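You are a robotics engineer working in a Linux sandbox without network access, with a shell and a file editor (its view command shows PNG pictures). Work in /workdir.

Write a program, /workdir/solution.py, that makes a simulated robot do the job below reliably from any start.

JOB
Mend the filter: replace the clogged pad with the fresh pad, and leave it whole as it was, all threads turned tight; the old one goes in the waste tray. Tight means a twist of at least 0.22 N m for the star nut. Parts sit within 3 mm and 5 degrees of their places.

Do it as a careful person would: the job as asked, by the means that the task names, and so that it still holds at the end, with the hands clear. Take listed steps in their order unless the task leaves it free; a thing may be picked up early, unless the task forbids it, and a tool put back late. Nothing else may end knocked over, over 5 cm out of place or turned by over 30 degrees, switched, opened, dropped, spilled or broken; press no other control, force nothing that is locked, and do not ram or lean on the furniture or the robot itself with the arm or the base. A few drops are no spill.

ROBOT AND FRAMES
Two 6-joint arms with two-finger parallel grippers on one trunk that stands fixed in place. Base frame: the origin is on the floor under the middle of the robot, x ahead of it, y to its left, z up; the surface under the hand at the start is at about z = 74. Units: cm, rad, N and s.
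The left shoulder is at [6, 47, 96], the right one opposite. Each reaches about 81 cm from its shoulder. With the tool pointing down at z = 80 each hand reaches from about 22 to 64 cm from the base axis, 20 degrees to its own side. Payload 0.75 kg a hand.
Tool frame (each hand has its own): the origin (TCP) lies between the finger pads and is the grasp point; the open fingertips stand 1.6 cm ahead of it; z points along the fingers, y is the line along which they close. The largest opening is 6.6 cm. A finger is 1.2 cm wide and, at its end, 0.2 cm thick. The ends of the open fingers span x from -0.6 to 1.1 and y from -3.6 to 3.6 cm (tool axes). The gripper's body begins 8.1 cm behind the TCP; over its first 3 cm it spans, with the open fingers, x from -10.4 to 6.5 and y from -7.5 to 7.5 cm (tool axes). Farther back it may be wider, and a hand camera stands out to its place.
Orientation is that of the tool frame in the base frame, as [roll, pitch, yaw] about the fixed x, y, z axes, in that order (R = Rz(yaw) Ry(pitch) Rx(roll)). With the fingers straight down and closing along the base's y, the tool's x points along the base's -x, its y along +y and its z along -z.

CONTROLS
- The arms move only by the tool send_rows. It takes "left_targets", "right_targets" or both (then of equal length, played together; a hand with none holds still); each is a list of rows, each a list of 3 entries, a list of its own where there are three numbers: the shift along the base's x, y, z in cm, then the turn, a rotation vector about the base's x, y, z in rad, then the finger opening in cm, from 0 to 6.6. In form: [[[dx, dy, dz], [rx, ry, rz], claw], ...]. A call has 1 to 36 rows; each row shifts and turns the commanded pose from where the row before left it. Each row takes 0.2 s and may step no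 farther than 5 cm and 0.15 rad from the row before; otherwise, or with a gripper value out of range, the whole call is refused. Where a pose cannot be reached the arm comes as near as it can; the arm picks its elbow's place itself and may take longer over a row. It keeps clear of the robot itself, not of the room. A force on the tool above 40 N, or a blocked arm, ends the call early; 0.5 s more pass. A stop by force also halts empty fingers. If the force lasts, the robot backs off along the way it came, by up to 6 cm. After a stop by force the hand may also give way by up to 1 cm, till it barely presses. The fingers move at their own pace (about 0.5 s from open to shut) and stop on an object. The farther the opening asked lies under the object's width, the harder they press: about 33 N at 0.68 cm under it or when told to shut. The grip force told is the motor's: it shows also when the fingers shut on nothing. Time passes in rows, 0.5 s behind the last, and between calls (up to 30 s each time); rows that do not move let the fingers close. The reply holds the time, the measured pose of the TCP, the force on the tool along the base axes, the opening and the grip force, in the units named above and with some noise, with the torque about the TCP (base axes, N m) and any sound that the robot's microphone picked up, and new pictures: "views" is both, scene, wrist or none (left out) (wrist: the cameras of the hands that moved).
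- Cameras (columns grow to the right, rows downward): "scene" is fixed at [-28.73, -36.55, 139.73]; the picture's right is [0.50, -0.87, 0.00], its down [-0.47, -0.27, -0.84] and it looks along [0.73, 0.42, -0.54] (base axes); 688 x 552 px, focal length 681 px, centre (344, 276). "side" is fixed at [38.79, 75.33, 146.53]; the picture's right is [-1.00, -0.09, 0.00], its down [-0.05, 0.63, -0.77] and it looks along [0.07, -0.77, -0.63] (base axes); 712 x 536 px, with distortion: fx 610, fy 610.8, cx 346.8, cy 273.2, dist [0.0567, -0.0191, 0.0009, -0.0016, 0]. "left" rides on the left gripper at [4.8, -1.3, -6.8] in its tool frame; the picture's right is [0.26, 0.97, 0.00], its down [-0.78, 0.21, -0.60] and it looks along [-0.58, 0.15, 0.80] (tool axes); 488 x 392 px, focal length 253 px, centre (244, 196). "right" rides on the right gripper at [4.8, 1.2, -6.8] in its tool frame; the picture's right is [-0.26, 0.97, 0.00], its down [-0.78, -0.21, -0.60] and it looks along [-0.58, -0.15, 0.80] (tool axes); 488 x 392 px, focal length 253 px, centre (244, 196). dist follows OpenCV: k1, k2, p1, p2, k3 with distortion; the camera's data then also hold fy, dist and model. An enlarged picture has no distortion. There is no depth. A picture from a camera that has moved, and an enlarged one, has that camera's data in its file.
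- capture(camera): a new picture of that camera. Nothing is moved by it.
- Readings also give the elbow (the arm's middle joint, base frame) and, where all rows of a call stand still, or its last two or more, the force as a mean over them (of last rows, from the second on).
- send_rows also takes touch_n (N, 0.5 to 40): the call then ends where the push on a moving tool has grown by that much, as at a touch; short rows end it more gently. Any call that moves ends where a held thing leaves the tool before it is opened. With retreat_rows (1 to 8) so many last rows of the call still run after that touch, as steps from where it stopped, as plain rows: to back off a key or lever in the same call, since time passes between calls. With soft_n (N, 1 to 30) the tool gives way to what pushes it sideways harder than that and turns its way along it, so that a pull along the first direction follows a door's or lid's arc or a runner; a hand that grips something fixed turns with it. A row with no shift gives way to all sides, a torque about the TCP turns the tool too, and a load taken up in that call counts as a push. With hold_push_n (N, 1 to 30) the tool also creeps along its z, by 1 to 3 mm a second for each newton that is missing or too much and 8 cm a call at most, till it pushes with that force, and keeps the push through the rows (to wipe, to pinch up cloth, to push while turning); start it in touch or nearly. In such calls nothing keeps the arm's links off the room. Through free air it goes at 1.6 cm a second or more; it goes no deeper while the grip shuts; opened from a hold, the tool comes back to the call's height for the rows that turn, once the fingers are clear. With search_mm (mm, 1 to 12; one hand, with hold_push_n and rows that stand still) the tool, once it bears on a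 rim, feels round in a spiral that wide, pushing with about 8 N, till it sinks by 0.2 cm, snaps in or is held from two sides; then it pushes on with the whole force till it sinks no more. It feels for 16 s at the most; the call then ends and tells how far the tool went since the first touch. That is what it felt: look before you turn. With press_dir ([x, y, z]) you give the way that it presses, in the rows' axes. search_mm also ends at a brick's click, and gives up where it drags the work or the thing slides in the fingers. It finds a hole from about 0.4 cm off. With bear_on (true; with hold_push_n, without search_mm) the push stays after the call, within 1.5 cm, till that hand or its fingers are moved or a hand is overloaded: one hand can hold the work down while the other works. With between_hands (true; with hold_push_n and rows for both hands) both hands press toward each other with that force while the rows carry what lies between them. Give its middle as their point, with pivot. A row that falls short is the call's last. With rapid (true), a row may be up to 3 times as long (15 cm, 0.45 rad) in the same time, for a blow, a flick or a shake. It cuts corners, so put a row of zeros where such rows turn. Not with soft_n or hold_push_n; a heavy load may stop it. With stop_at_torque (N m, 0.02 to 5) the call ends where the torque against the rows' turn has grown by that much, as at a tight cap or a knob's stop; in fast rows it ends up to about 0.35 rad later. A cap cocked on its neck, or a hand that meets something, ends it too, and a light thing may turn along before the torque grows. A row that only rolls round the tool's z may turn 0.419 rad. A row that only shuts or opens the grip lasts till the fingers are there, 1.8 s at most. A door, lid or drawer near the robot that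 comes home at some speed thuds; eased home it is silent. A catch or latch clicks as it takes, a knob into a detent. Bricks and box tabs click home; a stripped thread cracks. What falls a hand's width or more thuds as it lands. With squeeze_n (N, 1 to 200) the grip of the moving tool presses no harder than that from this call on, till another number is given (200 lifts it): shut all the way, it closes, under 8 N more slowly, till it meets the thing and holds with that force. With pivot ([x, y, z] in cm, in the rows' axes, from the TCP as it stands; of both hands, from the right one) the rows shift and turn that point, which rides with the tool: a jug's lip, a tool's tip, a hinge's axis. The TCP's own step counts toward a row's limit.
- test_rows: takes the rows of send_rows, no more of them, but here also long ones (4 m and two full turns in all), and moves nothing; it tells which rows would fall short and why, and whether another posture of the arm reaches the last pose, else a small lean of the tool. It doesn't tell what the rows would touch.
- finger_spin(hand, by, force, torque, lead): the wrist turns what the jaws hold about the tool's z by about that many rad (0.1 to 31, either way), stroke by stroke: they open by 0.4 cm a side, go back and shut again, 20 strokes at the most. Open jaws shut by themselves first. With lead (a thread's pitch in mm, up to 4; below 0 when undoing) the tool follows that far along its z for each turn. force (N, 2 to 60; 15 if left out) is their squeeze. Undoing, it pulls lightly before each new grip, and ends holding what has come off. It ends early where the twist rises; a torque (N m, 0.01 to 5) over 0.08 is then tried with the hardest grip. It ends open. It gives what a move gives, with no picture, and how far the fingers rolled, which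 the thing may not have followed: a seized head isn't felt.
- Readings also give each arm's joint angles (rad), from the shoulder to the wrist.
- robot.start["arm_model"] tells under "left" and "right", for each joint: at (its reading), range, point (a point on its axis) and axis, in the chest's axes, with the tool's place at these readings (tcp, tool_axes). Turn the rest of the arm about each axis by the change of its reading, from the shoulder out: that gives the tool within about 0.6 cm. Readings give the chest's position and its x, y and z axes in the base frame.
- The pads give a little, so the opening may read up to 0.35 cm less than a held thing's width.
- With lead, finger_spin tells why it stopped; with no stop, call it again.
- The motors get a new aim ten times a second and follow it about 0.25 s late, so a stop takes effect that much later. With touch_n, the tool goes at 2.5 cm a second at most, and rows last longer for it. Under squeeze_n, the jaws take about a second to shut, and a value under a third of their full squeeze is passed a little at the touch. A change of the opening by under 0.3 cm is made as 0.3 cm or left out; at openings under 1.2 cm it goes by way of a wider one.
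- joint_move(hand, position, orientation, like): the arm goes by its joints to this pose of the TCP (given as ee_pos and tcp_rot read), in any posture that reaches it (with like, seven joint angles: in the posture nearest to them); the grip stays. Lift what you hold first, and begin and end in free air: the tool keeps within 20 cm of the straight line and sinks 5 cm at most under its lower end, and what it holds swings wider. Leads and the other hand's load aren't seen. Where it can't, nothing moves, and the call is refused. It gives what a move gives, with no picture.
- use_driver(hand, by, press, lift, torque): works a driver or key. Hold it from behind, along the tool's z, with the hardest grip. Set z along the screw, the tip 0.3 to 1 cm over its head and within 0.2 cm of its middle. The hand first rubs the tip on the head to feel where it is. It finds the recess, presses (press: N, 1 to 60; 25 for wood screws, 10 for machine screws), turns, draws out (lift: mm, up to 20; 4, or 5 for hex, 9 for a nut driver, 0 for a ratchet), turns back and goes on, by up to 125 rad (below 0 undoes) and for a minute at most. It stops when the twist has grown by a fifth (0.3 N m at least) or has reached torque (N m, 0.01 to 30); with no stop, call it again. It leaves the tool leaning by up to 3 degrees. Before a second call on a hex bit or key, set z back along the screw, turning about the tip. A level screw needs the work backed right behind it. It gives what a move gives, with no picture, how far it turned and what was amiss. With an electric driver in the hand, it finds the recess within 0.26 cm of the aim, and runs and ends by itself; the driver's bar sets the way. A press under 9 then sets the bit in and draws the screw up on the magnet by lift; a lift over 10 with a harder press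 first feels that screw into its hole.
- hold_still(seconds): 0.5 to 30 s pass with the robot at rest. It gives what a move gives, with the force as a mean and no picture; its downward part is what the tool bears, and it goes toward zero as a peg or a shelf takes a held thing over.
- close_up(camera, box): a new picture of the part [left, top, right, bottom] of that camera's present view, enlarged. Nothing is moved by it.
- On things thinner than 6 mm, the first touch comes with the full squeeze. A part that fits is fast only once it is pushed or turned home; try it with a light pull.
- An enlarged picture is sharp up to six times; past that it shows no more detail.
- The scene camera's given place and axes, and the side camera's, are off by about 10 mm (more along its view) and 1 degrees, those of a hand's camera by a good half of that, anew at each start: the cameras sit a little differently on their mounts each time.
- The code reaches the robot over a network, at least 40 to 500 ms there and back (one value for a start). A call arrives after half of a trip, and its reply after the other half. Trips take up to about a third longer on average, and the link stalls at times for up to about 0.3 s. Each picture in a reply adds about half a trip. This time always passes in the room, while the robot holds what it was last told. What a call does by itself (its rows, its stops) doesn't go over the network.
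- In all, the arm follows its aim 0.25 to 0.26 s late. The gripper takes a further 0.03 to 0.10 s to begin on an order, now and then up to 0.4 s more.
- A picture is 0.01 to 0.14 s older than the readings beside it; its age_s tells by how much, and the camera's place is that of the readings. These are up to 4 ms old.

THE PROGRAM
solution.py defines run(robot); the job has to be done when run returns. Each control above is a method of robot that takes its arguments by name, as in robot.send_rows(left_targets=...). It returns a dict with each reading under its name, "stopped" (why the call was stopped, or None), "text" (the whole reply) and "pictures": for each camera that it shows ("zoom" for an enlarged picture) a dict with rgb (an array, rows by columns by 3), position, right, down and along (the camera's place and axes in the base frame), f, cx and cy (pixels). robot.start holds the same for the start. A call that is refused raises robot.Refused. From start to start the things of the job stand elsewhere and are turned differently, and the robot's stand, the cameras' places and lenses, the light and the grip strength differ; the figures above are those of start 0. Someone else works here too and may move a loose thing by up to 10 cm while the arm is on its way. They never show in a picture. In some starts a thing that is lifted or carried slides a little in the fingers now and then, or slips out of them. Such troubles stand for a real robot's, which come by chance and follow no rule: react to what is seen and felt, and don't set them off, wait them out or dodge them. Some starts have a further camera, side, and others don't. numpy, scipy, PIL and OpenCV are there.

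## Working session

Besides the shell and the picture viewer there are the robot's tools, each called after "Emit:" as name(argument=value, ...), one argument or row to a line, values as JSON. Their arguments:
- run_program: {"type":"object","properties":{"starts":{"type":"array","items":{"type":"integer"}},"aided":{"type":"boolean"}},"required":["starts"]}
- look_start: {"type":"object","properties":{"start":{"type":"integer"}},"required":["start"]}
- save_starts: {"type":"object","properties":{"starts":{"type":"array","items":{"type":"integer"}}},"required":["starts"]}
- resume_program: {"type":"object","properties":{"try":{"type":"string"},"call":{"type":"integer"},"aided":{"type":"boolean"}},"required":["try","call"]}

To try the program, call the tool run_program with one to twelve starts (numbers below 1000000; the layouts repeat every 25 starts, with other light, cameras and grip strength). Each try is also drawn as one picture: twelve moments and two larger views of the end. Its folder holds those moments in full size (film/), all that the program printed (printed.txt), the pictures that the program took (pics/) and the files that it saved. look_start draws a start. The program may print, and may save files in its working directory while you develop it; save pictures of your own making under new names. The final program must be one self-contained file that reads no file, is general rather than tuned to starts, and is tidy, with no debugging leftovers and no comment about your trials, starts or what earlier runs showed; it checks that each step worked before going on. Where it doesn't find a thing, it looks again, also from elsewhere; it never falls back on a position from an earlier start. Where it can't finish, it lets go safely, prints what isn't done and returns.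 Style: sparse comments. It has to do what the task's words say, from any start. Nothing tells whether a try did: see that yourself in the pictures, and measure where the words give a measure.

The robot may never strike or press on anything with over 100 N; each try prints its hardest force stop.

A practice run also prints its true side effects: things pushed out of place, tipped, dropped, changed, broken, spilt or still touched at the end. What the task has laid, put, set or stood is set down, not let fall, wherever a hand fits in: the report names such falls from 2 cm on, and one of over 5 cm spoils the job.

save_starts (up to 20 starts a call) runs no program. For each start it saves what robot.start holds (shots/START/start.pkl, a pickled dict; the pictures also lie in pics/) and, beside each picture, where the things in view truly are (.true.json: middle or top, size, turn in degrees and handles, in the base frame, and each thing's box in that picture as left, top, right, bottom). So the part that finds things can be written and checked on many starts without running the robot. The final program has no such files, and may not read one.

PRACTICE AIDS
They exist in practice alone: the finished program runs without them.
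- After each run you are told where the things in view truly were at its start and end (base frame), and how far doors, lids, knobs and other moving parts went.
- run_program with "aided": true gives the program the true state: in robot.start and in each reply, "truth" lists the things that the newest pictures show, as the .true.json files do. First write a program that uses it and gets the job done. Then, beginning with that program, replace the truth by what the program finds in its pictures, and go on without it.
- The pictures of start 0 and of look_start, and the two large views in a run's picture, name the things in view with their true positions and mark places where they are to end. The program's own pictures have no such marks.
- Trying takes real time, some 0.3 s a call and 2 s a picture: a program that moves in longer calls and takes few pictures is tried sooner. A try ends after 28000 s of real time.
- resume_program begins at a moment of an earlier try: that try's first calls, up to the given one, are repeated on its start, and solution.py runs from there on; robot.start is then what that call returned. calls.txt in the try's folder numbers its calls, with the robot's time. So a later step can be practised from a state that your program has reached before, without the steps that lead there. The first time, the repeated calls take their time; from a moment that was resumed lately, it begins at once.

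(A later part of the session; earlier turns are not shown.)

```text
       collector plate [50.0, 40.4, 74.7] -2.0 0
       feed plate [33.8, 35.3, 74.7] -2.0 0
       coarse pad [49.9, 30.8, 74.4] -2.0 0
       head plate [29.6, 25.5, 75.8] -1.0 0
       star nut [41.4, 23.0, 75.1] 89.0 0
       star nut [51.6, 16.7, 75.1] 85.0 0
       clogged pad [58.3, -30.6, 89.3] 31.0 0
       waste tray [52.0, -20.0, 75.4] -90.0 0

start 5: the program ran to its end; ended at 631 s after 429 calls; force stops 0; side effects: sf clogged is still touched; picture: runs/015_start5/film.png
truly, at the start (base frame, cm): filter foot middle [40.8, 18.2, 79.7], turned -66.0 degrees; fresh pad middle [34.2, -15.3, 74.4], turned 161.0 degrees; collector plate middle [40.8, 18.2, 79.1], turned -66.0 degrees; feed plate middle [40.8, 18.2, 80.5], turned -66.0 degrees; coarse pad middle [40.8, 18.2, 81.6], turned -66.0 degrees; head plate middle [40.8, 18.2, 83.9], turned -66.0 degrees; star nut middle [38.8, 22.6, 84.6], turned -66.0 degrees; star nut middle [42.8, 13.8, 84.6], turned -66.0 degrees; clogged pad middle [40.8, 18.2, 77.9], turned -66.0 degrees; scrap top [52.0, -15.0, 74.4], turned -90.0 degrees; waste tray middle [52.0, -15.0, 75.4], turned -90.0 degrees; filter leaflet middle [71.1, 20.8, 87.3], turned -96.0 degrees
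truly, at the end (base frame, cm): filter foot middle [40.8, 18.2, 79.7], turned -66.0 degrees; fresh pad middle [34.2, -15.3, 74.4], turned 161.0 degrees; collector plate middle [48.8, 51.8, 74.7], turned 1.0 degrees; feed plate middle [32.9, 45.9, 74.7], turned 0.0 degrees; coarse pad middle [48.7, 41.8, 74.4], turned 0.0 degrees; head plate middle [32.7, 35.6, 75.8], turned 0.0 degrees; star nut middle [52.3, 23.8, 75.1], turned 90.0 degrees; star nut middle [48.5, 31.7, 75.1], turned 90.0 degrees; clogged pad middle [58.9, -25.0, 89.0], turned -146.0 degrees; scrap top [52.0, -15.0, 74.4], turned -90.0 degrees; waste tray middle [52.0, -15.0, 75.4], turned -90.0 degrees
0.07 -0.08]
  fit#185 c397 clogged pad q0.85 n89 [0.1 0.  0. ] [0.01 0.02 0.1 ]
lift c401 right
  fit#186 c403 held clogged pad q0.82 n78 [ 0.3 -0.1  0.1] [ 0.04 -0.    0.  ]
  fit#187 c405 held clogged pad q0.80 n78 [ 0.1  0.1 -0.1] [ 0.   -0.   -0.01]
  fit#188 c405 spot waste tray q0.00 n0 [0. 0. 0.] [0. 0. 0.]
Trying again: the waste tray is not where it was.
   !! c405 None []
       filter foot [40.8, 18.2, 79.7] -66.0 0
       fresh pad [34.2, -15.3, 74.4] 161.0 0
       collector plate [48.8, 51.8, 74.7] 1.0 0
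       feed plate [32.9, 45.9, 74.7] 0.0 0
       coarse pad [48.7, 41.8, 74.4] 0.0 0
       head plate [32.7, 35.6, 75.8] 0.0 0
       star nut [52.3, 23.8, 75.1] 90.0 0
       star nut [48.5, 31.7, 75.1] 90.0 0
       clogged pad [58.9, -24.9, 89.1] -145.0 1
       waste tray [52.0, -15.0, 75.4] -90.0 0
recover c406
put c407 right [ 30. -26.  74.]
  fit#189 c409 held clogged pad q0.83 n78 [0.1 0.1 0. ] [-0.02 -0.    0.  ]
find c414 waste tray
  fit#190 c416 spot waste tray q0.56 n227 [-0.3 -0.3  0.8] [-0.09 -0.61 -0.17]
  fit#191 c416 spot waste tray q0.56 n227 [-0.5 -0.3 -7.2] [ 0.65  0.62 -0.21]
  fit#192 c416 spot waste tray q0.26 n218 [-0.  -0.1  4.1] [ 0.04  0.51 -0.14]
  fit#193 c416 spot waste tray q0.42 n206 [-0.2 -0.3  4.7] [ 0.12 -0.15 -0.16]
  fit#194 c416 spot waste tray q0.17 n197 [ 0.  -0.1  3.3] [ 0.04 -0.54  0.14]
  fit#195 c416 spot waste tray q0.17 n219 [ 0.1 -0.2 -3.3] [ 0.09 -0.14 -0.04]
  fit#196 c416 spot waste tray q0.56 n227 [-0.4 -0.3 -0.1] [ 0.03  0.01 -0.19]
discard c416
pick c416 right clogged pad [ 53.1 -15.4  74.2] waste tray
  fit#197 c418 spot clogged pad q0.87 n132 [ 0.2 -0.1  0.3] [ 0.11  0.13 -0.08]
  fit#198 c420 clogged pad q0.85 n88 [0.1 0.  0. ] [ 0.01 -0.01  0.08]
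lift c424 right
  fit#199 c426 held clogged pad q0.82 n77 [ 0.3  0.3 -0.4] [-0.04  0.15  0.1 ]
  fit#200 c428 held clogged pad q0.81 n77 [ 0.1  0.1 -0. ] [-0.    0.01 -0.  ]
  fit#201 c428 spot waste tray q0.00 n0 [0. 0. 0.] [0. 0. 0.]
Trying again: the waste tray is not where it was.
   !! c428 None []
       filter foot [40.8, 18.2, 79.7] -66.0 0
       fresh pad [34.2, -15.3, 74.4] 161.0 0
       collector plate [48.8, 51.8, 74.7] 1.0 0
       feed plate [32.9, 45.9, 74.7] 0.0 0
       coarse pad [48.7, 41.8, 74.4] 0.0 0
       head plate [32.7, 35.6, 75.8] 0.0 0
       star nut [52.3, 23.8, 75.1] 90.0 0
       star nut [48.5, 31.7, 75.1] 90.0 0
       clogged pad [58.9, -25.0, 89.0] -146.0 1
       waste tray [52.0, -15.0, 75.4] -90.0 0

start 6: the program ran to its end; ended at 710 s after 469 calls; force stops 0; side effects: none; picture: runs/015_start6/film.png
truly, at the start (base frame, cm): filter foot middle [49.6, 16.3, 79.7], turned -110.0 degrees; fresh pad middle [33.2, -18.0, 74.4], turned 10.0 degrees; collector plate middle [49.6, 16.3, 79.1], turned -110.0 degrees; feed plate middle [49.6, 16.3, 80.5], turned -110.0 degrees; coarse pad middle [49.6, 16.3, 81.6], turned -110.0 degrees; head plate middle [49.6, 16.3, 83.9], turned -110.0 degrees; star nut middle [51.2, 20.9, 84.6], turned -110.0 degrees; star nut middle [48.0, 11.8, 84.6], turned -110.0 degrees; clogged pad middle [49.6, 16.3, 77.9], turned -110.0 degrees; scrap top [57.0, -20.0, 74.4], turned -90.0 degrees; waste tray middle [57.0, -20.0, 75.4], turned -90.0 degrees
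truly, at the end (base frame, cm): filter foot middle [49.6, 16.3, 79.7], turned -110.0 degrees; fresh pad middle [33.2, -18.0, 74.4], turned 10.0 degrees; collector plate middle [34.1, 44.6, 74.7], turned 0.0 degrees; feed plate middle [49.8, 44.3, 74.7], turned -1.0 degrees; coarse pad middle [28.3, 24.3, 74.4], turned -91.0 degrees; head plate middle [42.0, 34.5, 75.8], turned -1.0 degrees; star nut middle [36.1, 20.7, 75.1], turned 30.0 degrees; star nut middle [53.8, 32.9, 75.1], turned 89.0 degrees; clogged pad middle [44.3, -9.7, 74.4], turned -89.0 degrees; scrap top [57.0, -20.0, 74.4], turned -90.0 degrees; waste tray middle [57.0, -20.0, 75.4], turned -90.0 degrees
 q0.67 n40 [0.2 0.  0.6] [ 0.1  -0.72  0.1 ]
  fit#235 c448 spot waste tray q0.21 n57 [-0.  -0.2 -1.3] [ 0.09 -0.11  0.04]
  fit#236 c448 spot waste tray q0.41 n62 [ 0.1  0.  -1.2] [0.94 0.12 0.12]
  fit#237 c448 spot waste tray q0.70 n33 [0.2 0.  0.7] [-0.01 -0.68  0.06]
  fit#238 c448 spot waste tray q0.83 n28 [0.2 0.  0.7] [ 0.01 -0.7   0.07]
  fit#239 c448 spot waste tray q0.73 n33 [ 0.1  0.  -0. ] [-0.01 -0.16  0.01]
Trying again: the waste tray is not where it was.
   !! c448 None []
       filter foot [49.6, 16.3, 79.7] -110.0 0
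       fresh pad [33.2, -18.0, 74.4] 10.0 0
       collector plate [34.1, 44.6, 74.7] 0.0 0
       feed plate [49.8, 44.3, 74.7] -1.0 0
       coarse pad [28.3, 24.3, 74.4] -91.0 0
       head plate [42.0, 34.5, 75.8] -1.0 0
       star nut [36.1, 20.7, 75.1] 30.0 0
       star nut [53.8, 32.9, 75.1] 89.0 0
       clogged pad [62.7, -30.6, 89.4] -152.0 3
       waste tray [57.0, -20.0, 75.4] -90.0 0
recover c449
put c450 right [ 46. -10.  74.]
  fit#240 c452 held clogged pad q0.79 n87 [ 0.1 -0.   0.1] [-0.01 -0.    0.01]
find c457 waste tray
  fit#241 c459 spot waste tray q0.50 n239 [-0.2 -0.1  0.7] [-0.13  0.41 -0.16]
  fit#242 c459 spot waste tray q0.34 n226 [1.  0.  4.6] [-0.1   0.26 -0.07]
  fit#243 c459 spot waste tray q0.16 n215 [-0.   0.1  0.4] [-0.09 -0.28  0.01]
  fit#244 c459 spot waste tray q0.14 n211 [-0.3  0.  -0.4] [ 0.07 -0.53 -0.13]
  fit#245 c459 spot waste tray q0.17 n257 [0.1 0.3 3.5] [ 0.01  0.14 -0.12]
  fit#246 c459 spot waste tray q0.13 n235 [ 0.2 -0.3 -0.4] [-0.11 -0.22 -0.01]
  fit#247 c459 spot waste tray q0.50 n239 [-0.1 -0.  -0.1] [-0.    0.04 -0.15]
discard c459
pick c459 right clogged pad [ 58.1 -20.6  74.2] waste tray
  fit#248 c461 spot clogged pad q0.67 n120 [-0.6 -0.   1.8] [-0.16  0.01 -0.09]
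  fit#249 c463 clogged pad q0.79 n97 [0.2 0.3 0. ] [ 0.11 -0.09  0.17]
lift c467 right
Trying again: the clogged pad slipped out of the fingers.
   !! c468 stopped in row 3 (right hand): the held thing left the tool; the commanded pose is now the measured one []
       filter foot [49.6, 16.3, 79.7] -110.0 0
       fresh pad [33.2, -18.0, 74.4] 10.0 0
       collector plate [34.1, 44.6, 74.7] 0.0 0
       feed plate [49.8, 44.3, 74.7] -1.0 0
       coarse pad [28.3, 24.3, 74.4] -91.0 0
       head plate [42.0, 34.5, 75.8] -1.0 0
       star nut [36.1, 20.7, 75.1] 30.0 0
       star nut [53.8, 32.9, 75.1] 89.0 0
       clogged pad [44.3, -9.7, 74.4] -89.0 0
       waste tray [57.0, -20.0, 75.4] -90.0 0

start 9: the program ran to its end; ended at 306 s after 185 calls; force stops 0; side effects: none; picture: runs/015_start9/film.png
truly, at the start (base frame, cm): filter foot middle [36.6, 5.8, 79.7], turned -148.0 degrees; fresh pad middle [23.3, -21.5, 74.4], turned -113.0 degrees; collector plate middle [36.6, 5.8, 79.1], turned -148.0 degrees; feed plate middle [36.6, 5.8, 80.5], turned -148.0 degrees; coarse pad middle [36.6, 5.8, 81.6], turned -148.0 degrees; head plate middle [36.6, 5.8, 83.9], turned -148.0 degrees; star nut middle [40.6, 8.3, 84.6], turned -148.0 degrees; star nut middle [32.5, 3.3, 84.6], turned -148.0 degrees; clogged pad middle [36.6, 5.8, 77.9], turned -148.0 degrees; scrap top [52.0, -20.0, 74.4], turned -90.0 degrees; waste tray middle [52.0, -20.0, 75.4], turned -90.0 degrees
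truly, at the end (base frame, cm): filter foot middle [36.6, 5.8, 79.7], turned -148.0 degrees; fresh pad middle [23.3, -21.5, 74.4], turned -113.0 degrees; collector plate middle [36.6, 5.8, 79.1], turned -148.0 degrees; feed plate middle [36.6, 5.8, 80.5], turned -148.0 degrees; coarse pad middle [36.6, 5.8, 81.6], turned -148.0 degrees; head plate middle [36.6, 5.8, 83.9], turned -148.0 degrees; star nut middle [40.6, 8.3, 84.6], turned -148.0 degrees; star nut middle [29.2, 20.3, 75.1], turned 31.0 degrees; clogged pad middle [36.6, 5.8, 77.9], turned -148.0 degrees; scrap top [52.0, -20.0, 74.4], turned -90.0 degrees; waste tray middle [52.0, -20.0, 75.4], turned -90.0 degrees; filter leaflet middle [82.5, 18.4, 87.3], turned -81.0 degrees
70 c135 spot filter q0.23 n165 [ 0.3 -0.1  0.1] [-0.02  0.02  0.02]
  fit#71 c135 spot filter q0.26 n146 [ 0.3 -0.  -4.1] [-0.12 -0.79  0.  ]
  fit#72 c135 spot filter q0.19 n419 [-0.7 -0.   1.9] [-0.59  0.77 -0.01]
  fit#73 c135 spot filter q0.13 n340 [-0.5 -0.6 -3.1] [-0.05 -0.35  0.03]
  fit#74 c135 spot filter q0.65 n391 [ 0.2 -0.7 -0.2] [ 0.05 -0.02  0.11]
  fit#75 c137 star nut q0.40 n57 [ 0.   0.  -7.6] [ 0.05 -0.06  0.01]
Trying again: the star nut is not where it was.
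   !! c137 None []
       filter foot [36.6, 5.8, 79.7] -148.0 0
       fresh pad [23.3, -21.5, 74.4] -113.0 0
       collector plate [36.6, 5.8, 79.1] -148.0 0
       feed plate [36.6, 5.8, 80.5] -148.0 0
       coarse pad [36.6, 5.8, 81.6] -148.0 0
       head plate [36.6, 5.8, 83.9] -148.0 0
       star nut [40.6, 8.3, 84.6] -148.0 0
       star nut [29.2, 20.3, 75.1] 31.0 0
       clogged pad [36.6, 5.8, 77.9] -148.0 0
       waste tray [52.0, -20.0, 75.4] -90.0 0
recover c138
find c138 star nut
  fit#76 c140 spot star nut q0.25 n56 [0.1 0.1 1.4] [ 0.1 -0.   0. ]
  fit#77 c143 spot star nut q0.01 n56 [ 0. -0.  0.] [-0.05 -0.01 -0.  ]
  fit#78 c145 spot star nut q0.00 n56 [0.  0.  0.1] [ 0.03 -0.05  0.  ]
  fit#79 c149 spot star nut q0.22 n57 [-0.1  0.   1.6] [ 0.43 -0.04  0.09]
  fit#80 c153 spot star nut q0.12 n56 [0.  0.1 0.9] [0.23 0.   0.02]
  fit#81 c159 spot star nut q0.17 n18 [-0.   0.1  2.6] [ 0.12  0.17 -0.04]
  fit#82 c159 spot star nut q0.11 n57 [-0.   0.1  0.6] [0.34 0.1  0.02]
  fit#83 c164 spot star nut q0.10 n57 [ 0.  -0.  -0.5] [-0.21  0.04 -0.02]
  fit#84 c169 spot star nut q0.03 n57 [ 0.  -0.  -0.7] [-0.05 -0.1   0.  ]
  fit#85 c174 spot star nut q0.30 n29 [0.  0.1 0.3] [ 0.57 -0.14  0.08]
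  fit#86 c174 spot star nut q0.00 n57 [-0.  -0.   0.1] [-0.02  0.02 -0.  ]
  fit#87 c179 spot star nut q0.01 n56 [-0.  -0.  -0.3] [-0.05  0.02 -0.01]
  fit#88 c185 spot star nut q0.00 n56 [ 0.   0.  -0.1] [ 0.03 -0.01  0.  ]
Traceback (most recent call last):
  File "/workdir/devjob.py", line 27, in go
    try: getattr(cls(robot),fn)()
         ~~~~~~~~~~~~~~~~~~~~~~^^
  File "/workdir/main.py", line 1207, in work
    while self.step():
          ~~~~~~~~~^^
  File "/workdir/main.py", line 1160, in step
    self.find(self.lost[0])
    ~~~~~~~~~^^^^^^^^^^^^^^
  File "/workdir/devjob.py", line 22, in w
    return _f(s,*a,**k)
  File "/workdir/main.py", line 812, in find
    raise Trouble(f'the {part.name} is nowhere to be seen')
main.Trouble: the star nut is nowhere to be seen

start 10: the program ran to its end; ended at 859 s after 455 calls; force stops 0; side effects: sf clogged is still touched; picture: runs/015_start10/film.png
truly, at the start (base frame, cm): filter foot middle [45.2, 2.1, 79.7], turned -107.0 degrees; fresh pad middle [39.1, -22.6, 74.4], turned 155.0 degrees; collector plate middle [45.2, 2.1, 79.1], turned -107.0 degrees; feed plate middle [45.2, 2.1, 80.5], turned -107.0 degrees; coarse pad middle [45.2, 2.1, 81.6], turned -107.0 degrees; head plate middle [45.2, 2.1, 83.9], turned -107.0 degrees; star nut middle [46.6, 6.7, 84.6], turned -107.0 degrees; star nut middle [43.8, -2.5, 84.6], turned -107.0 degrees; clogged pad middle [45.2, 2.1, 77.9], turned -107.0 degrees; scrap top [57.0, -25.0, 74.4], turned -90.0 degrees
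truly, at the end (base frame, cm): filter foot middle [41.7, 5.8, 79.7], turned -105.0 degrees; fresh pad middle [39.1, -22.6, 74.4], turned 155.0 degrees; collector plate middle [41.6, 47.4, 74.7], turned -1.0 degrees; feed plate middle [39.5, 37.6, 74.7], turned -1.0 degrees; coarse pad middle [29.2, 27.9, 74.4], turned -1.0 degrees; head plate middle [51.2, 25.5, 75.8], turned -91.0 degrees; star nut middle [31.1, 18.0, 75.1], turned 30.0 degrees; star nut middle [41.1, 23.7, 75.1], turned 89.0 degrees; clogged pad middle [61.8, -36.2, 89.7], turned -157.0 degrees; scrap top [57.0, -25.0, 74.4], turned -90.0 degrees; waste tray middle [57.0, -25.0, 75.4], turned -90.0 degrees
4 c431 spot waste tray q0.21 n235 [ 0.2  0.  -1.4] [ 0.1  -0.98 -0.03]
  fit#175 c431 spot waste tray q0.44 n227 [-0.5 -0.6 -6.5] [-0.27  0.59 -0.22]
  fit#176 c431 spot waste tray q0.18 n229 [-0.1  0.1 -0.7] [ 0.02 -0.35 -0.02]
  fit#177 c431 spot waste tray q0.20 n237 [ 0.3 -0.2  0.6] [-0.04 -0.66 -0.02]
  fit#178 c431 spot waste tray q0.24 n234 [-0.3 -0.5 -4. ] [-0.19 -0.21  0.  ]
  fit#179 c431 spot waste tray q0.59 n239 [-0.6 -0.2 -0. ] [ 0.01 -0.03 -0.27]
discard c431
pick c431 right clogged pad [ 57.2 -25.6  74.1] waste tray
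  fit#180 c433 spot clogged pad q0.87 n132 [0.5 0.2 0.2] [ 0.08  0.05 -0.04]
  fit#181 c435 clogged pad q0.82 n99 [0.3 0.1 0.1] [0.03 0.09 0.12]
Trying again: the fingers did not get round the clogged pad.
   !! c440 None []
       filter foot [41.7, 5.8, 79.7] -105.0 0
       fresh pad [39.1, -22.6, 74.4] 155.0 0
       collector plate [41.6, 47.4, 74.7] -1.0 0
       feed plate [39.5, 37.6, 74.7] -1.0 0
       coarse pad [29.2, 27.9, 74.4] -1.0 0
       head plate [51.2, 25.5, 75.8] -91.0 0
       star nut [31.1, 18.0, 75.1] 30.0 0
       star nut [41.1, 23.7, 75.1] 89.0 0
       clogged pad [43.8, -11.7, 74.4] -179.0 0
       waste tray [57.0, -25.0, 75.4] -90.0 0
recover c441
discard c442
pick c442 right clogged pad [ 57.2 -25.6  74.1] waste tray
  fit#182 c444 spot clogged pad q0.87 n132 [0.6 0.1 0.2] [ 0.17  0.13 -0.03]
  fit#183 c446 clogged pad q0.85 n89 [0.2 0.1 0.1] [-0.03  0.    0.08]
lift c450 right
  fit#184 c452 held clogged pad q0.82 n78 [ 0.6  0.1 -0.2] [0.04 0.09 0.06]
  fit#185 c454 held clogged pad q0.84 n78 [0.4 0.1 0. ] [-0.    0.   -0.01]
  fit#186 c454 spot waste tray q0.06 n63 [-0.1 -0.1  1.2] [0.09 0.21 0.03]
  fit#187 c454 spot waste tray q0.24 n43 [-0.  -0.   0.8] [0.11 0.1  0.03]
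  fit#188 c454 spot waste tray q0.09 n53 [-0.1 -0.1  0.9] [0.15 0.23 0.05]
  fit#189 c454 spot waste tray q0.06 n56 [-0.1 -0.2  0.7] [ 0.3  -0.08  0.09]
  fit#190 c454 spot waste tray q0.00 n0 [0. 0. 0.] [0. 0. 0.]
Trying again: the waste tray is not where it was.
   !! c454 None []
       filter foot [41.7, 5.8, 79.7] -105.0 0
       fresh pad [39.1, -22.6, 74.4] 155.0 0
       collector plate [41.6, 47.4, 74.7] -1.0 0
       feed plate [39.5, 37.6, 74.7] -1.0 0
       coarse pad [29.2, 27.9, 74.4] -1.0 0
       head plate [51.2, 25.5, 75.8] -91.0 0
       star nut [31.1, 18.0, 75.1] 30.0 0
       star nut [41.1, 23.7, 75.1] 89.0 0
       clogged pad [61.8, -36.2, 89.7] -157.0 0
       waste tray [57.0, -25.0, 75.4] -90.0 0

start 14: the program ran to its end; ended at 458 s after 228 calls; force stops 0; side effects: none; picture: runs/015_start14/film.png
truly, at the start (base frame, cm): filter foot middle [37.6, -0.8, 79.7], turned -97.0 degrees; fresh pad middle [54.5, -9.3, 74.4], turned -101.0 degrees; collector plate middle [37.6, -0.8, 79.1], turned -97.0 degrees; feed plate middle [37.6, -0.8, 80.5], turned -97.0 degrees; coarse pad middle [37.6, -0.8, 81.6], turned -97.0 degrees; head plate middle [37.6, -0.8, 83.9], turned -97.0 degrees; star nut middle [38.1, 4.0, 84.6], turned -97.0 degrees; star nut middle [37.0, -5.5, 84.6], turned -97.0 degrees; clogged pad middle [37.6, -0.8, 77.9], turned -97.0 degrees; scrap top [52.0, -30.0, 74.4], turned -90.0 degrees; waste tray middle [52.0, -30.0, 75.4], turned -90.0 degrees
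truly, at the end (base frame, cm): filter foot middle [36.1, -2.9, 79.7], turned -97.0 degrees; fresh pad middle [54.5, -9.3, 74.4], turned -101.0 degrees; collector plate middle [36.1, -2.9, 79.1], turned -97.0 degrees; feed plate middle [36.1, -2.9, 80.5], turned -97.0 degrees; coarse pad middle [36.1, -2.9, 81.6], turned -97.0 degrees; head plate middle [36.1, -2.9, 83.9], turned -97.0 degrees; star nut middle [36.7, 1.9, 84.6], turned -97.0 degrees; star nut middle [36.0, -20.9, 75.1], turned 29.0 degrees; clogged pad middle [36.1, -2.9, 77.9], turned -97.0 degrees; scrap top [52.0, -30.0, 74.4], turned -90.0 degrees; waste tray middle [52.0, -30.0, 75.4], turned -90.0 degrees
c174 spot filter q0.29 n490 [-0.5  0.3 -4.8] [-0.05 -0.05 -0.22]
  fit#102 c174 spot filter q0.52 n370 [-0.6 -0.3 -0.9] [0.05 0.03 0.  ]
  fit#103 c174 spot filter q0.55 n271 [2.5 0.1 3.1] [-0.39 -0.02 -0.18]
  fit#104 c174 spot filter q0.36 n325 [ 2.5 -0.3  3.1] [ 0.12  0.16 -0.11]
  fit#105 c174 spot filter q0.15 n310 [ 0.1 -0.   7.1] [0.11 0.19 0.04]
  fit#106 c174 spot filter q0.16 n443 [-1.9 -1.3 -6.8] [-0.51  1.   -0.2 ]
  fit#107 c174 spot filter q0.54 n448 [ 0.6  0.1 -0.3] [0.07 0.1  0.05]
  fit#108 c176 star nut q0.11 n58 [ 0.1 -0.   0.7] [-0.01 -0.2  -0.01]
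Trying again: the star nut is not where it was.
   !! c176 None []
       filter foot [36.1, -2.9, 79.7] -97.0 0
       fresh pad [54.5, -9.3, 74.4] -101.0 0
       collector plate [36.1, -2.9, 79.1] -97.0 0
       feed plate [36.1, -2.9, 80.5] -97.0 0
       coarse pad [36.1, -2.9, 81.6] -97.0 0
       head plate [36.1, -2.9, 83.9] -97.0 0
       star nut [36.7, 1.9, 84.6] -97.0 0
       star nut [36.0, -20.9, 75.1] 29.0 0
       clogged pad [36.1, -2.9, 77.9] -97.0 0
       waste tray [52.0, -30.0, 75.4] -90.0 0
recover c177
find c178 star nut
  fit#109 c181 spot star nut q0.11 n57 [-0.  -0.  -0.3] [-0.02  0.14  0.01]
  fit#110 c185 spot star nut q0.22 n57 [-0.2 -0.  -1.8] [0.01 0.52 0.05]
  fit#111 c187 spot star nut q0.09 n57 [ 0.  -0.   3.3] [-0.4  -0.06 -0.03]
  fit#112 c193 spot star nut q0.11 n57 [-0.  0.  1.] [0.04 0.08 0.01]
  fit#113 c198 spot star nut q0.13 n56 [-0.1  0.   1.7] [-0.07  0.07 -0.  ]
  fit#114 c203 spot star nut q0.24 n57 [ 0.1 -0.  -1.9] [ 0.13 -0.25 -0.03]
  fit#115 c208 spot star nut q0.01 n56 [-0. -0.  0.] [-0.02  0.02 -0.  ]
  fit#116 c213 spot star nut q0.09 n57 [-0.   0.   2.3] [0.01 0.03 0.01]
  fit#117 c218 spot star nut q0.00 n57 [ 0.  -0.   0.1] [-0.01 -0.03  0.  ]
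  fit#118 c223 spot star nut q0.10 n57 [-0.1  0.  -1. ] [0.05 0.71 0.06]
  fit#119 c228 spot star nut q0.00 n57 [-0.  0.  0.] [0.02 0.01 0.  ]
Traceback (most recent call last):
  File "/workdir/devjob.py", line 27, in go
    try: getattr(cls(robot),fn)()
         ~~~~~~~~~~~~~~~~~~~~~~^^
  File "/workdir/main.py", line 1207, in work
    while self.step():
          ~~~~~~~~~^^
  File "/workdir/main.py", line 1160, in step
    self.find(self.lost[0])
    ~~~~~~~~~^^^^^^^^^^^^^^
  File "/workdir/devjob.py", line 22, in w
    return _f(s,*a,**k)
  File "/workdir/main.py", line 812, in find
    raise Trouble(f'the {part.name} is nowhere to be seen')
main.Trouble: the star nut is nowhere to be seen

start 16: the program ran to its end; ended at 631 s after 399 calls; force stops 0; side effects: sf clogged is still touched; picture: runs/015_start16/film.png
truly, at the start (base frame, cm): filter foot middle [54.9, 25.9, 79.7], turned -56.0 degrees; fresh pad middle [36.4, -2.5, 74.4], turned -56.0 degrees; collector plate middle [54.9, 25.9, 79.1], turned -56.0 degrees; feed plate middle [54.9, 25.9, 80.5], turned -56.0 degrees; coarse pad middle [54.9, 25.9, 81.6], turned -56.0 degrees; head plate middle [54.9, 25.9, 83.9], turned -56.0 degrees; star nut middle [52.2, 29.8, 84.6], turned -56.0 degrees; star nut middle [57.6, 21.9, 84.6], turned -56.0 degrees; clogged pad middle [54.9, 25.9, 77.9], turned -56.0 degrees; scrap top [52.0, -2.8, 74.4], turned -98.0 degrees; waste tray middle [52.0, -2.8, 75.4], turned -98.0 degrees
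truly, at the end (base frame, cm): filter foot middle [54.9, 25.8, 79.7], turned -56.0 degrees; fresh pad middle [36.4, -2.5, 74.4], turned -56.0 degrees; collector plate middle [33.7, 45.1, 74.7], turned 0.0 degrees; feed plate middle [31.1, 17.2, 74.7], turned -90.0 degrees; coarse pad middle [35.3, 35.0, 74.4], turned 0.0 degrees; head plate middle [49.7, 45.0, 75.8], turned -1.0 degrees; star nut middle [39.5, 25.1, 75.1], turned 89.0 degrees; star nut middle [45.2, 16.9, 75.1], turned 89.0 degrees; clogged pad middle [59.6, 1.9, 88.7], turned -50.0 degrees; scrap top [52.0, -2.8, 74.4], turned -98.0 degrees; waste tray middle [52.0, -2.8, 75.4], turned -98.0 degrees; filter leaflet middle [84.8, 18.7, 87.3], turned -85.0 degrees
5]
  fit#201 c373 spot waste tray q0.44 n61 [ 0.3 -0.3 -1.4] [ 0.06 -0.72  0.04]
  fit#202 c373 spot waste tray q0.43 n61 [-0.1  0.2 -1.8] [-0.62 -0.05  0.06]
  fit#203 c373 spot waste tray q0.21 n75 [-0.   0.3  3. ] [ 0.03  0.18 -0.05]
  fit#204 c373 spot waste tray q0.27 n68 [ 0.2 -0.5  0.6] [ 0.41 -0.87 -0.07]
Trying again: the waste tray is not where it was.
   !! c373 None []
       filter foot [54.9, 25.8, 79.7] -56.0 0
       fresh pad [36.4, -2.5, 74.4] -56.0 0
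       collector plate [33.7, 45.1, 74.7] 0.0 0
       feed plate [31.1, 17.2, 74.7] -90.0 0
       coarse pad [35.3, 35.0, 74.4] 0.0 0
       head plate [49.7, 45.0, 75.8] -1.0 0
       star nut [39.5, 25.1, 75.1] 89.0 0
       star nut [45.2, 16.9, 75.1] 89.0 0
       clogged pad [59.7, 1.8, 88.7] -49.0 3
       waste tray [52.0, -2.8, 75.4] -98.0 0
recover c374
put c375 left [50. 56. 74.]
  fit#205 c377 held clogged pad q0.84 n97 [ 0.   0.1 -0. ] [-0.01 -0.   -0.01]
find c382 waste tray
  fit#206 c385 spot waste tray q0.64 n183 [-0.2 -0.1 -1.5] [-0.11  0.08 -0.04]
discard c385
pick c385 left clogged pad [51.1 -2.  74.4] waste tray
  fit#207 c388 spot clogged pad q0.91 n132 [-0.3 -0.1 -0.2] [ 0.12  0.25 -0.2 ]
  fit#208 c390 clogged pad q0.82 n107 [-0.   0.3  0.1] [-0.01  0.15  0.1 ]
lift c394 left
  fit#209 c396 held clogged pad q0.84 n98 [-0.1  0.5 -1. ] [0.05 0.25 0.02]
  fit#210 c398 held clogged pad q0.85 n98 [ 0.  -0.1 -0. ] [ 0.02  0.   -0.01]
  fit#211 c398 spot waste tray q0.51 n73 [ 0.3 -0.2 -1.4] [-0.03 -0.34  0.01]
  fit#212 c398 spot waste tray q0.30 n75 [-0.2  0.6  0.4] [-0.42 -0.25  0.21]
  fit#213 c398 spot waste tray q0.44 n66 [ 0.3 -0.2 -1.3] [ 0.04 -0.64  0.04]
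  fit#214 c398 spot waste tray q0.51 n72 [ 0.2 -0.1 -1.5] [-0.13  0.85 -0.1 ]
  fit#215 c398 spot waste tray q0.21 n74 [-0.1  0.5  1.2] [-0.27 -0.07  0.11]
  fit#216 c398 spot waste tray q0.28 n69 [ 0.1 -0.3 -1.2] [ 0.2  -0.1   0.05]
  fit#217 c398 spot waste tray q0.17 n60 [ 0.2 -0.4  1.1] [ 0.31  0.07 -0.14]
Trying again: the waste tray is not where it was.
   !! c398 None []
       filter foot [54.9, 25.8, 79.7] -56.0 0
       fresh pad [36.4, -2.5, 74.4] -56.0 0
       collector plate [33.7, 45.1, 74.7] 0.0 0
       feed plate [31.1, 17.2, 74.7] -90.0 0
       coarse pad [35.3, 35.0, 74.4] 0.0 0
       head plate [49.7, 45.0, 75.8] -1.0 0
       star nut [39.5, 25.1, 75.1] 89.0 0
       star nut [45.2, 16.9, 75.1] 89.0 0
       clogged pad [59.6, 1.9, 88.7] -50.0 3
       waste tray [52.0, -2.8, 75.4] -98.0 0

start 19: the program ran to its end; ended at 703 s after 459 calls; force stops 0; side effects: sf clogged is still touched; picture: runs/015_start19/film.png
truly, at the start (base frame, cm): filter foot middle [52.7, 17.5, 79.7], turned -94.0 degrees; fresh pad middle [32.7, 7.5, 74.4], turned 75.0 degrees; collector plate middle [52.7, 17.5, 79.1], turned -94.0 degrees; feed plate middle [52.7, 17.5, 80.5], turned -94.0 degrees; coarse pad middle [52.7, 17.5, 81.6], turned -94.0 degrees; head plate middle [52.7, 17.5, 83.9], turned -94.0 degrees; star nut middle [53.0, 22.3, 84.6], turned -94.0 degrees; star nut middle [52.4, 12.7, 84.6], turned -94.0 degrees; clogged pad middle [52.7, 17.5, 77.9], turned -94.0 degrees; scrap top [57.0, -15.0, 74.4], turned -90.0 degrees; waste tray middle [57.0, -15.0, 75.4], turned -90.0 degrees
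truly, at the end (base frame, cm): filter foot middle [52.3, 17.4, 79.7], turned -95.0 degrees; fresh pad middle [32.7, 7.5, 74.4], turned 75.0 degrees; collector plate middle [27.3, 20.9, 74.7], turned -2.0 degrees; feed plate middle [50.0, 50.5, 74.7], turned -2.0 degrees; coarse pad middle [42.0, 40.8, 74.4], turned -2.0 degrees; head plate middle [37.5, 30.7, 75.8], turned -3.0 degrees; star nut middle [53.8, 34.2, 75.1], turned 87.0 degrees; star nut middle [37.5, 20.7, 75.1], turned 28.0 degrees; clogged pad middle [63.9, -25.1, 89.3], turned -148.0 degrees; scrap top [57.0, -15.0, 74.4], turned -90.0 degrees; waste tray middle [57.0, -15.0, 75.4], turned -90.0 degrees; filter leaflet middle [90.4, 4.2, 87.3], turned -87.0 degrees
      collector plate [27.3, 20.9, 74.7] -2.0 0
       feed plate [50.0, 50.5, 74.7] -2.0 0
       coarse pad [42.0, 40.8, 74.4] -2.0 0
       head plate [37.5, 30.7, 75.8] -3.0 0
       star nut [53.8, 34.2, 75.1] 87.0 0
       star nut [37.5, 20.7, 75.1] 28.0 0
       clogged pad [63.8, -25.3, 89.5] -149.0 2
       waste tray [57.0, -15.0, 75.4] -90.0 0
recover c436
put c437 right [ 44. -12.  74.]
  fit#199 c439 held clogged pad q0.82 n93 [-0.1 -0.  -0. ] [0.01 0.01 0.  ]
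find c444 waste tray
  fit#200 c446 spot waste tray q0.61 n242 [-0.9  0.1  0.8] [-0.14  0.35 -0.28]
  fit#201 c446 spot waste tray q0.27 n231 [-0.3 -0.1 -3. ] [-0.12  0.26 -0.17]
  fit#202 c446 spot waste tray q0.20 n229 [-0.1  0.5  2.7] [ 0.04 -0.88 -0.01]
  fit#203 c446 spot waste tray q0.45 n231 [-0.7 -0.2  4.7] [-0.24 -0.68 -0.23]
  fit#204 c446 spot waste tray q0.21 n228 [ 0.3 -0.1  4.6] [-0.25  0.49 -0.18]
  fit#205 c446 spot waste tray q0.23 n232 [-0.  -0.4 -4.9] [ 0.25  0.55 -0.15]
  fit#206 c446 spot waste tray q0.61 n242 [-0.8  0.1  0.2] [-0.01 -0.02 -0.27]
discard c446
pick c446 right clogged pad [ 57.4 -15.8  74.1] waste tray
  fit#207 c448 spot clogged pad q0.81 n120 [ 0.2 -0.3 -1.6] [ 0.09 -0.15 -0.16]
  fit#208 c450 clogged pad q0.84 n99 [ 0.   0.2 -0.3] [-0.   -0.11  0.14]
lift c454 right
  fit#209 c456 held clogged pad q0.80 n96 [ 0.   0.3 -0.1] [-0.06 -0.15  0.04]
  fit#210 c458 held clogged pad q0.83 n96 [0.1 0.  0.1] [-0.   -0.01 -0.01]
  fit#211 c458 spot waste tray q0.56 n58 [0.2 0.  0.7] [ 0.1  -0.61  0.06]
  fit#212 c458 spot waste tray q0.62 n48 [0.2 0.1 0.7] [ 0.02 -0.34  0.  ]
  fit#213 c458 spot waste tray q0.74 n39 [0.2 0.1 0.7] [ 0.   -0.32 -0.  ]
  fit#214 c458 spot waste tray q0.70 n41 [0.2 0.  0.8] [ 0.   -0.31 -0.  ]
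  fit#215 c458 spot waste tray q0.29 n55 [ 0.1  0.1 -0.7] [ 0.01 -0.1  -0.02]
  fit#216 c458 spot waste tray q0.23 n51 [-0.  -0.2 -1.9] [ 0.03  0.25 -0.04]
  fit#217 c458 spot waste tray q0.68 n46 [ 0.  -0.2  0.1] [ 0.18 -0.04  0.05]
Trying again: the waste tray is not where it was.
   !! c458 None []
       filter foot [52.3, 17.4, 79.7] -95.0 0
       fresh pad [32.7, 7.5, 74.4] 75.0 0
       collector plate [27.3, 20.9, 74.7] -2.0 0
       feed plate [50.0, 50.5, 74.7] -2.0 0
       coarse pad [42.0, 40.8, 74.4] -2.0 0
       head plate [37.5, 30.7, 75.8] -3.0 0
       star nut [53.8, 34.2, 75.1] 87.0 0
       star nut [37.5, 20.7, 75.1] 28.0 0
       clogged pad [63.9, -25.1, 89.3] -148.0 2
       waste tray [57.0, -15.0, 75.4] -90.0 0

start 23: the program ran to its end; ended at 1065 s after 595 calls; force stops 0; side effects: none; picture: runs/015_start23/film.png
truly, at the start (base frame, cm): filter foot middle [45.9, 26.0, 79.7], turned -24.0 degrees; fresh pad middle [41.6, 4.0, 74.4], turned -99.0 degrees; collector plate middle [45.9, 26.0, 79.1], turned -24.0 degrees; feed plate middle [45.9, 26.0, 80.5], turned -24.0 degrees; coarse pad middle [45.9, 26.0, 81.6], turned -24.0 degrees; head plate middle [45.9, 26.0, 83.9], turned -24.0 degrees; star nut middle [41.5, 28.0, 84.6], turned -24.0 degrees; star nut middle [50.3, 24.1, 84.6], turned -24.0 degrees; clogged pad middle [45.9, 26.0, 77.9], turned -24.0 degrees; scrap top [36.5, -12.7, 74.4], turned -179.0 degrees; waste tray middle [36.5, -12.7, 75.4], turned -179.0 degrees
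truly, at the end (base frame, cm): filter foot middle [45.9, 26.1, 79.7], turned -23.0 degrees; fresh pad middle [41.6, 4.0, 74.4], turned -99.0 degrees; collector plate middle [45.9, 26.2, 79.1], turned -23.0 degrees; feed plate middle [45.9, 26.2, 80.5], turned -23.0 degrees; coarse pad middle [31.9, 46.7, 74.4], turned 1.0 degrees; head plate middle [27.6, 32.7, 75.8], turned -90.0 degrees; star nut middle [51.5, 39.4, 75.1], turned 151.0 degrees; star nut middle [43.9, 41.0, 75.1], turned 150.0 degrees; clogged pad middle [45.9, 26.1, 77.9], turned -23.0 degrees; scrap top [36.5, -12.7, 74.4], turned -179.0 degrees
 -0.28 -1.4 ]
  fit#744 c583 spot filter q0.33 n341 [  0.8  -0.8 -11.9] [-0.37 -1.06  0.74]
  fit#745 c583 spot filter q0.24 n307 [ 2.3 -2.8 -1.3] [-0.68 -0.21 -0.23]
  fit#746 c583 spot filter q0.32 n409 [4.7 2.3 3.2] [-1.59 -0.11 -0.09]
  fit#747 c583 spot filter q0.25 n463 [1.1 1.7 0.1] [-0.44 -1.49 -0.77]
  fit#748 c585 spot filter q0.31 n567 [-3.4  0.2  0.1] [ 0.2   0.88 -2.37]
  fit#749 c585 spot filter q0.39 n529 [ 4.4 -0.1  3.9] [ 0.61 -0.16  0.  ]
  fit#750 c585 spot filter q0.18 n494 [  0.2  -0.3 -12.1] [ 0.52  0.42 -0.62]
  fit#751 c585 spot filter q0.31 n568 [ -3.4   0.5 -11.9] [ 0.89 -0.53 -2.39]
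  fit#752 c585 spot filter q0.17 n495 [-1.6  1.9  3.1] [ 0.69 -0.3  -0.48]
  fit#753 c585 spot filter q0.26 n358 [2.3 0.4 0.2] [-0.11 -1.24 -0.81]
  fit#754 c585 spot filter q0.40 n469 [-1.5 -0.3  3.9] [ 0.75 -0.37 -0.67]
  fit#755 c589 spot filter q0.29 n370 [ 1.7 -1.8 -0.6] [-2.5   0.11 -0.69]
  fit#756 c589 spot filter q0.32 n425 [4.2 2.7 3.1] [ 0.24  0.15 -0.07]
  fit#757 c589 spot filter q0.29 n427 [-4.   0.7 -8.1] [-0.8   0.87 -0.03]
  fit#758 c589 spot filter q0.29 n433 [ 3.8  2.2 15.2] [ 1.15 -0.56 -0.06]
  fit#759 c589 spot filter q0.22 n321 [2.6 0.7 0.2] [ 0.01 -0.07 -0.41]
  fit#760 c589 spot filter q0.27 n537 [ -4.    1.2 -11.8] [ 0.09 -0.33 -2.26]
  fit#761 c589 spot filter q0.22 n473 [-1.9  0.6  3.6] [ 0.06 -0.97 -0.65]
  fit#762 c591 spot filter q0.22 n483 [ 0.4 -1.5 -0.5] [ 0.09  0.02 -0.59]
  fit#763 c591 spot filter q0.28 n538 [ -4.8   1.4 -11.8] [ 0.6  -0.89 -2.06]
  fit#764 c591 spot filter q0.22 n341 [ 3.1 -0.3 -0.2] [-0.21 -0.98 -0.62]
  fit#765 c591 spot filter q0.26 n378 [-0.6  2.9  7.2] [ 0.11 -0.69 -0.68]
  fit#766 c591 spot filter q0.21 n294 [  1.8  -0.5 -11.9] [-0.78 -0.83  0.16]
  fit#767 c591 spot filter q0.25 n238 [ 1.1  1.2 -2. ] [ 0.16 -0.22  0.22]
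  fit#768 c591 spot filter q0.27 n469 [ 0.3 -0.3 -0.1] [-0.54 -0.09 -0.64]
Trying again: the right arm was stopped.
   !! c594 None ["right hand out of reach, approached as far as the arm can: row 16 (row 16: the arm would meet the robot's body; short by 0.7 cm and 0.035 rad)"]
       filter foot [45.9, 26.1, 79.7] -23.0 0
       fresh pad [41.6, 4.0, 74.4] -99.0 0
       collector plate [45.9, 26.2, 79.1] -23.0 0
       feed plate [45.9, 26.2, 80.5] -23.0 0
       coarse pad [31.9, 46.7, 74.4] 1.0 0
       head plate [27.6, 32.7, 75.8] -90.0 0
       star nut [51.5, 39.4, 75.1] 151.0 0
       star nut [43.9, 41.0, 75.1] 150.0 0
       clogged pad [45.9, 26.1, 77.9] -23.0 0

start 24: the program ran to its end; ended at 567 s after 401 calls; force stops 0; side effects: sf clogged is still touched; picture: runs/015_start24/film.png
truly, at the start (base frame, cm): filter foot middle [37.2, 6.5, 79.7], turned -96.0 degrees; fresh pad middle [25.0, -16.5, 74.4], turned -79.0 degrees; collector plate middle [37.2, 6.5, 79.1], turned -96.0 degrees; feed plate middle [37.2, 6.5, 80.5], turned -96.0 degrees; coarse pad middle [37.2, 6.5, 81.6], turned -96.0 degrees; head plate middle [37.2, 6.5, 83.9], turned -96.0 degrees; star nut middle [37.6, 11.3, 84.6], turned -96.0 degrees; star nut middle [36.7, 1.7, 84.6], turned -96.0 degrees; clogged pad middle [37.2, 6.5, 77.9], turned -96.0 degrees; scrap top [52.0, -20.0, 74.4], turned -90.0 degrees; waste tray middle [52.0, -20.0, 75.4], turned -90.0 degrees
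truly, at the end (base frame, cm): filter foot middle [36.6, 6.6, 79.7], turned -99.0 degrees; fresh pad middle [25.0, -16.5, 74.4], turned -79.0 degrees; collector plate middle [36.4, 44.2, 74.7], turned 0.0 degrees; feed plate middle [52.5, 31.1, 74.7], turned -90.0 degrees; coarse pad middle [36.5, 34.4, 74.4], turned 0.0 degrees; head plate middle [32.6, 24.5, 75.8], turned 0.0 degrees; star nut middle [48.7, 13.1, 75.1], turned 31.0 degrees; star nut middle [44.6, 22.9, 75.1], turned 89.0 degrees; clogged pad middle [58.2, -30.1, 89.2], turned -149.0 degrees; scrap top [52.0, -20.0, 74.4], turned -90.0 degrees; waste tray middle [52.0, -20.0, 75.4], turned -90.0 degrees; filter leaflet middle [80.1, 4.8, 87.3], turned -83.0 degrees
12 0.12]
  fit#170 c375 spot waste tray q0.12 n54 [-0.2 -0.   1.5] [-0.01  0.53  0.  ]
  fit#171 c375 spot waste tray q0.05 n97 [-0.  -0.  -0.4] [-0.24  0.12  0.02]
  fit#172 c375 spot waste tray q0.39 n55 [-0.3 -0.4 -0.7] [0.5  0.09 0.14]
  fit#173 c375 spot waste tray q0.67 n35 [ 0.1  0.  -0.1] [ 0.16 -0.06 -0.02]
Trying again: the waste tray is not where it was.
   !! c375 None []
       filter foot [36.6, 6.6, 79.7] -99.0 0
       fresh pad [25.0, -16.5, 74.4] -79.0 0
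       collector plate [36.4, 44.2, 74.7] 0.0 0
       feed plate [52.5, 31.1, 74.7] -90.0 0
       coarse pad [36.5, 34.4, 74.4] 0.0 0
       head plate [32.6, 24.5, 75.8] 0.0 0
       star nut [48.7, 13.1, 75.1] 31.0 0
       star nut [44.6, 22.9, 75.1] 89.0 0
       clogged pad [58.3, -30.1, 89.2] -149.0 0
       waste tray [52.0, -20.0, 75.4] -90.0 0
recover c376
put c377 right [ 36. -16.  74.]
  fit#174 c379 held clogged pad q0.81 n98 [0.2 0.  0. ] [-0.01 -0.    0.01]
find c384 waste tray
  fit#175 c386 spot waste tray q0.67 n240 [-1.2 -0.1 -0.9] [-0.11  0.07 -0.26]
discard c386
pick c386 right clogged pad [ 50.4 -19.   74.1] waste tray
  fit#176 c388 spot clogged pad q0.85 n120 [ 0.2 -0.2 -1.8] [-0.17 -0.13 -0.15]
  fit#177 c390 clogged pad q0.87 n107 [-0.   0.1 -0.1] [0.08 0.07 0.11]
lift c396 right
  fit#178 c398 held clogged pad q0.80 n97 [-0.4  0.1 -0.8] [0.05 0.03 0.02]
  fit#179 c400 held clogged pad q0.81 n97 [ 0.2  0.  -0. ] [-0.03  0.    0.  ]
  fit#180 c400 spot waste tray q0.14 n80 [ 0.  -0.2  0.6] [0.32 0.26 0.11]
  fit#181 c400 spot waste tray q0.34 n68 [-0.2 -0.3 -0.8] [0.29 0.09 0.09]
  fit#182 c400 spot waste tray q0.06 n57 [-0.1 -0.   0.2] [0.   0.29 0.01]
  fit#183 c400 spot waste tray q0.14 n65 [ 0.  -0.2  0.1] [0.19 0.24 0.1 ]
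  fit#184 c400 spot waste tray q0.11 n54 [-0.1 -0.1  0. ] [-0.09  0.24 -0.  ]
  fit#185 c400 spot waste tray q0.05 n89 [ 0.   0.1 -0.9] [-0.14  0.14  0.05]
  fit#186 c400 spot waste tray q0.63 n35 [ 0.1  0.  -0.3] [ 0.16 -0.09 -0.02]
Trying again: the waste tray is not where it was.
   !! c400 None []
       filter foot [36.6, 6.6, 79.7] -99.0 0
       fresh pad [25.0, -16.5, 74.4] -79.0 0
       collector plate [36.4, 44.2, 74.7] 0.0 0
       feed plate [52.5, 31.1, 74.7] -90.0 0
       coarse pad [36.5, 34.4, 74.4] 0.0 0
       head plate [32.6, 24.5, 75.8] 0.0 0
       star nut [48.7, 13.1, 75.1] 31.0 0
       star nut [44.6, 22.9, 75.1] 89.0 0
       clogged pad [58.2, -30.1, 89.2] -149.0 0
       waste tray [52.0, -20.0, 75.4] -90.0 0
```

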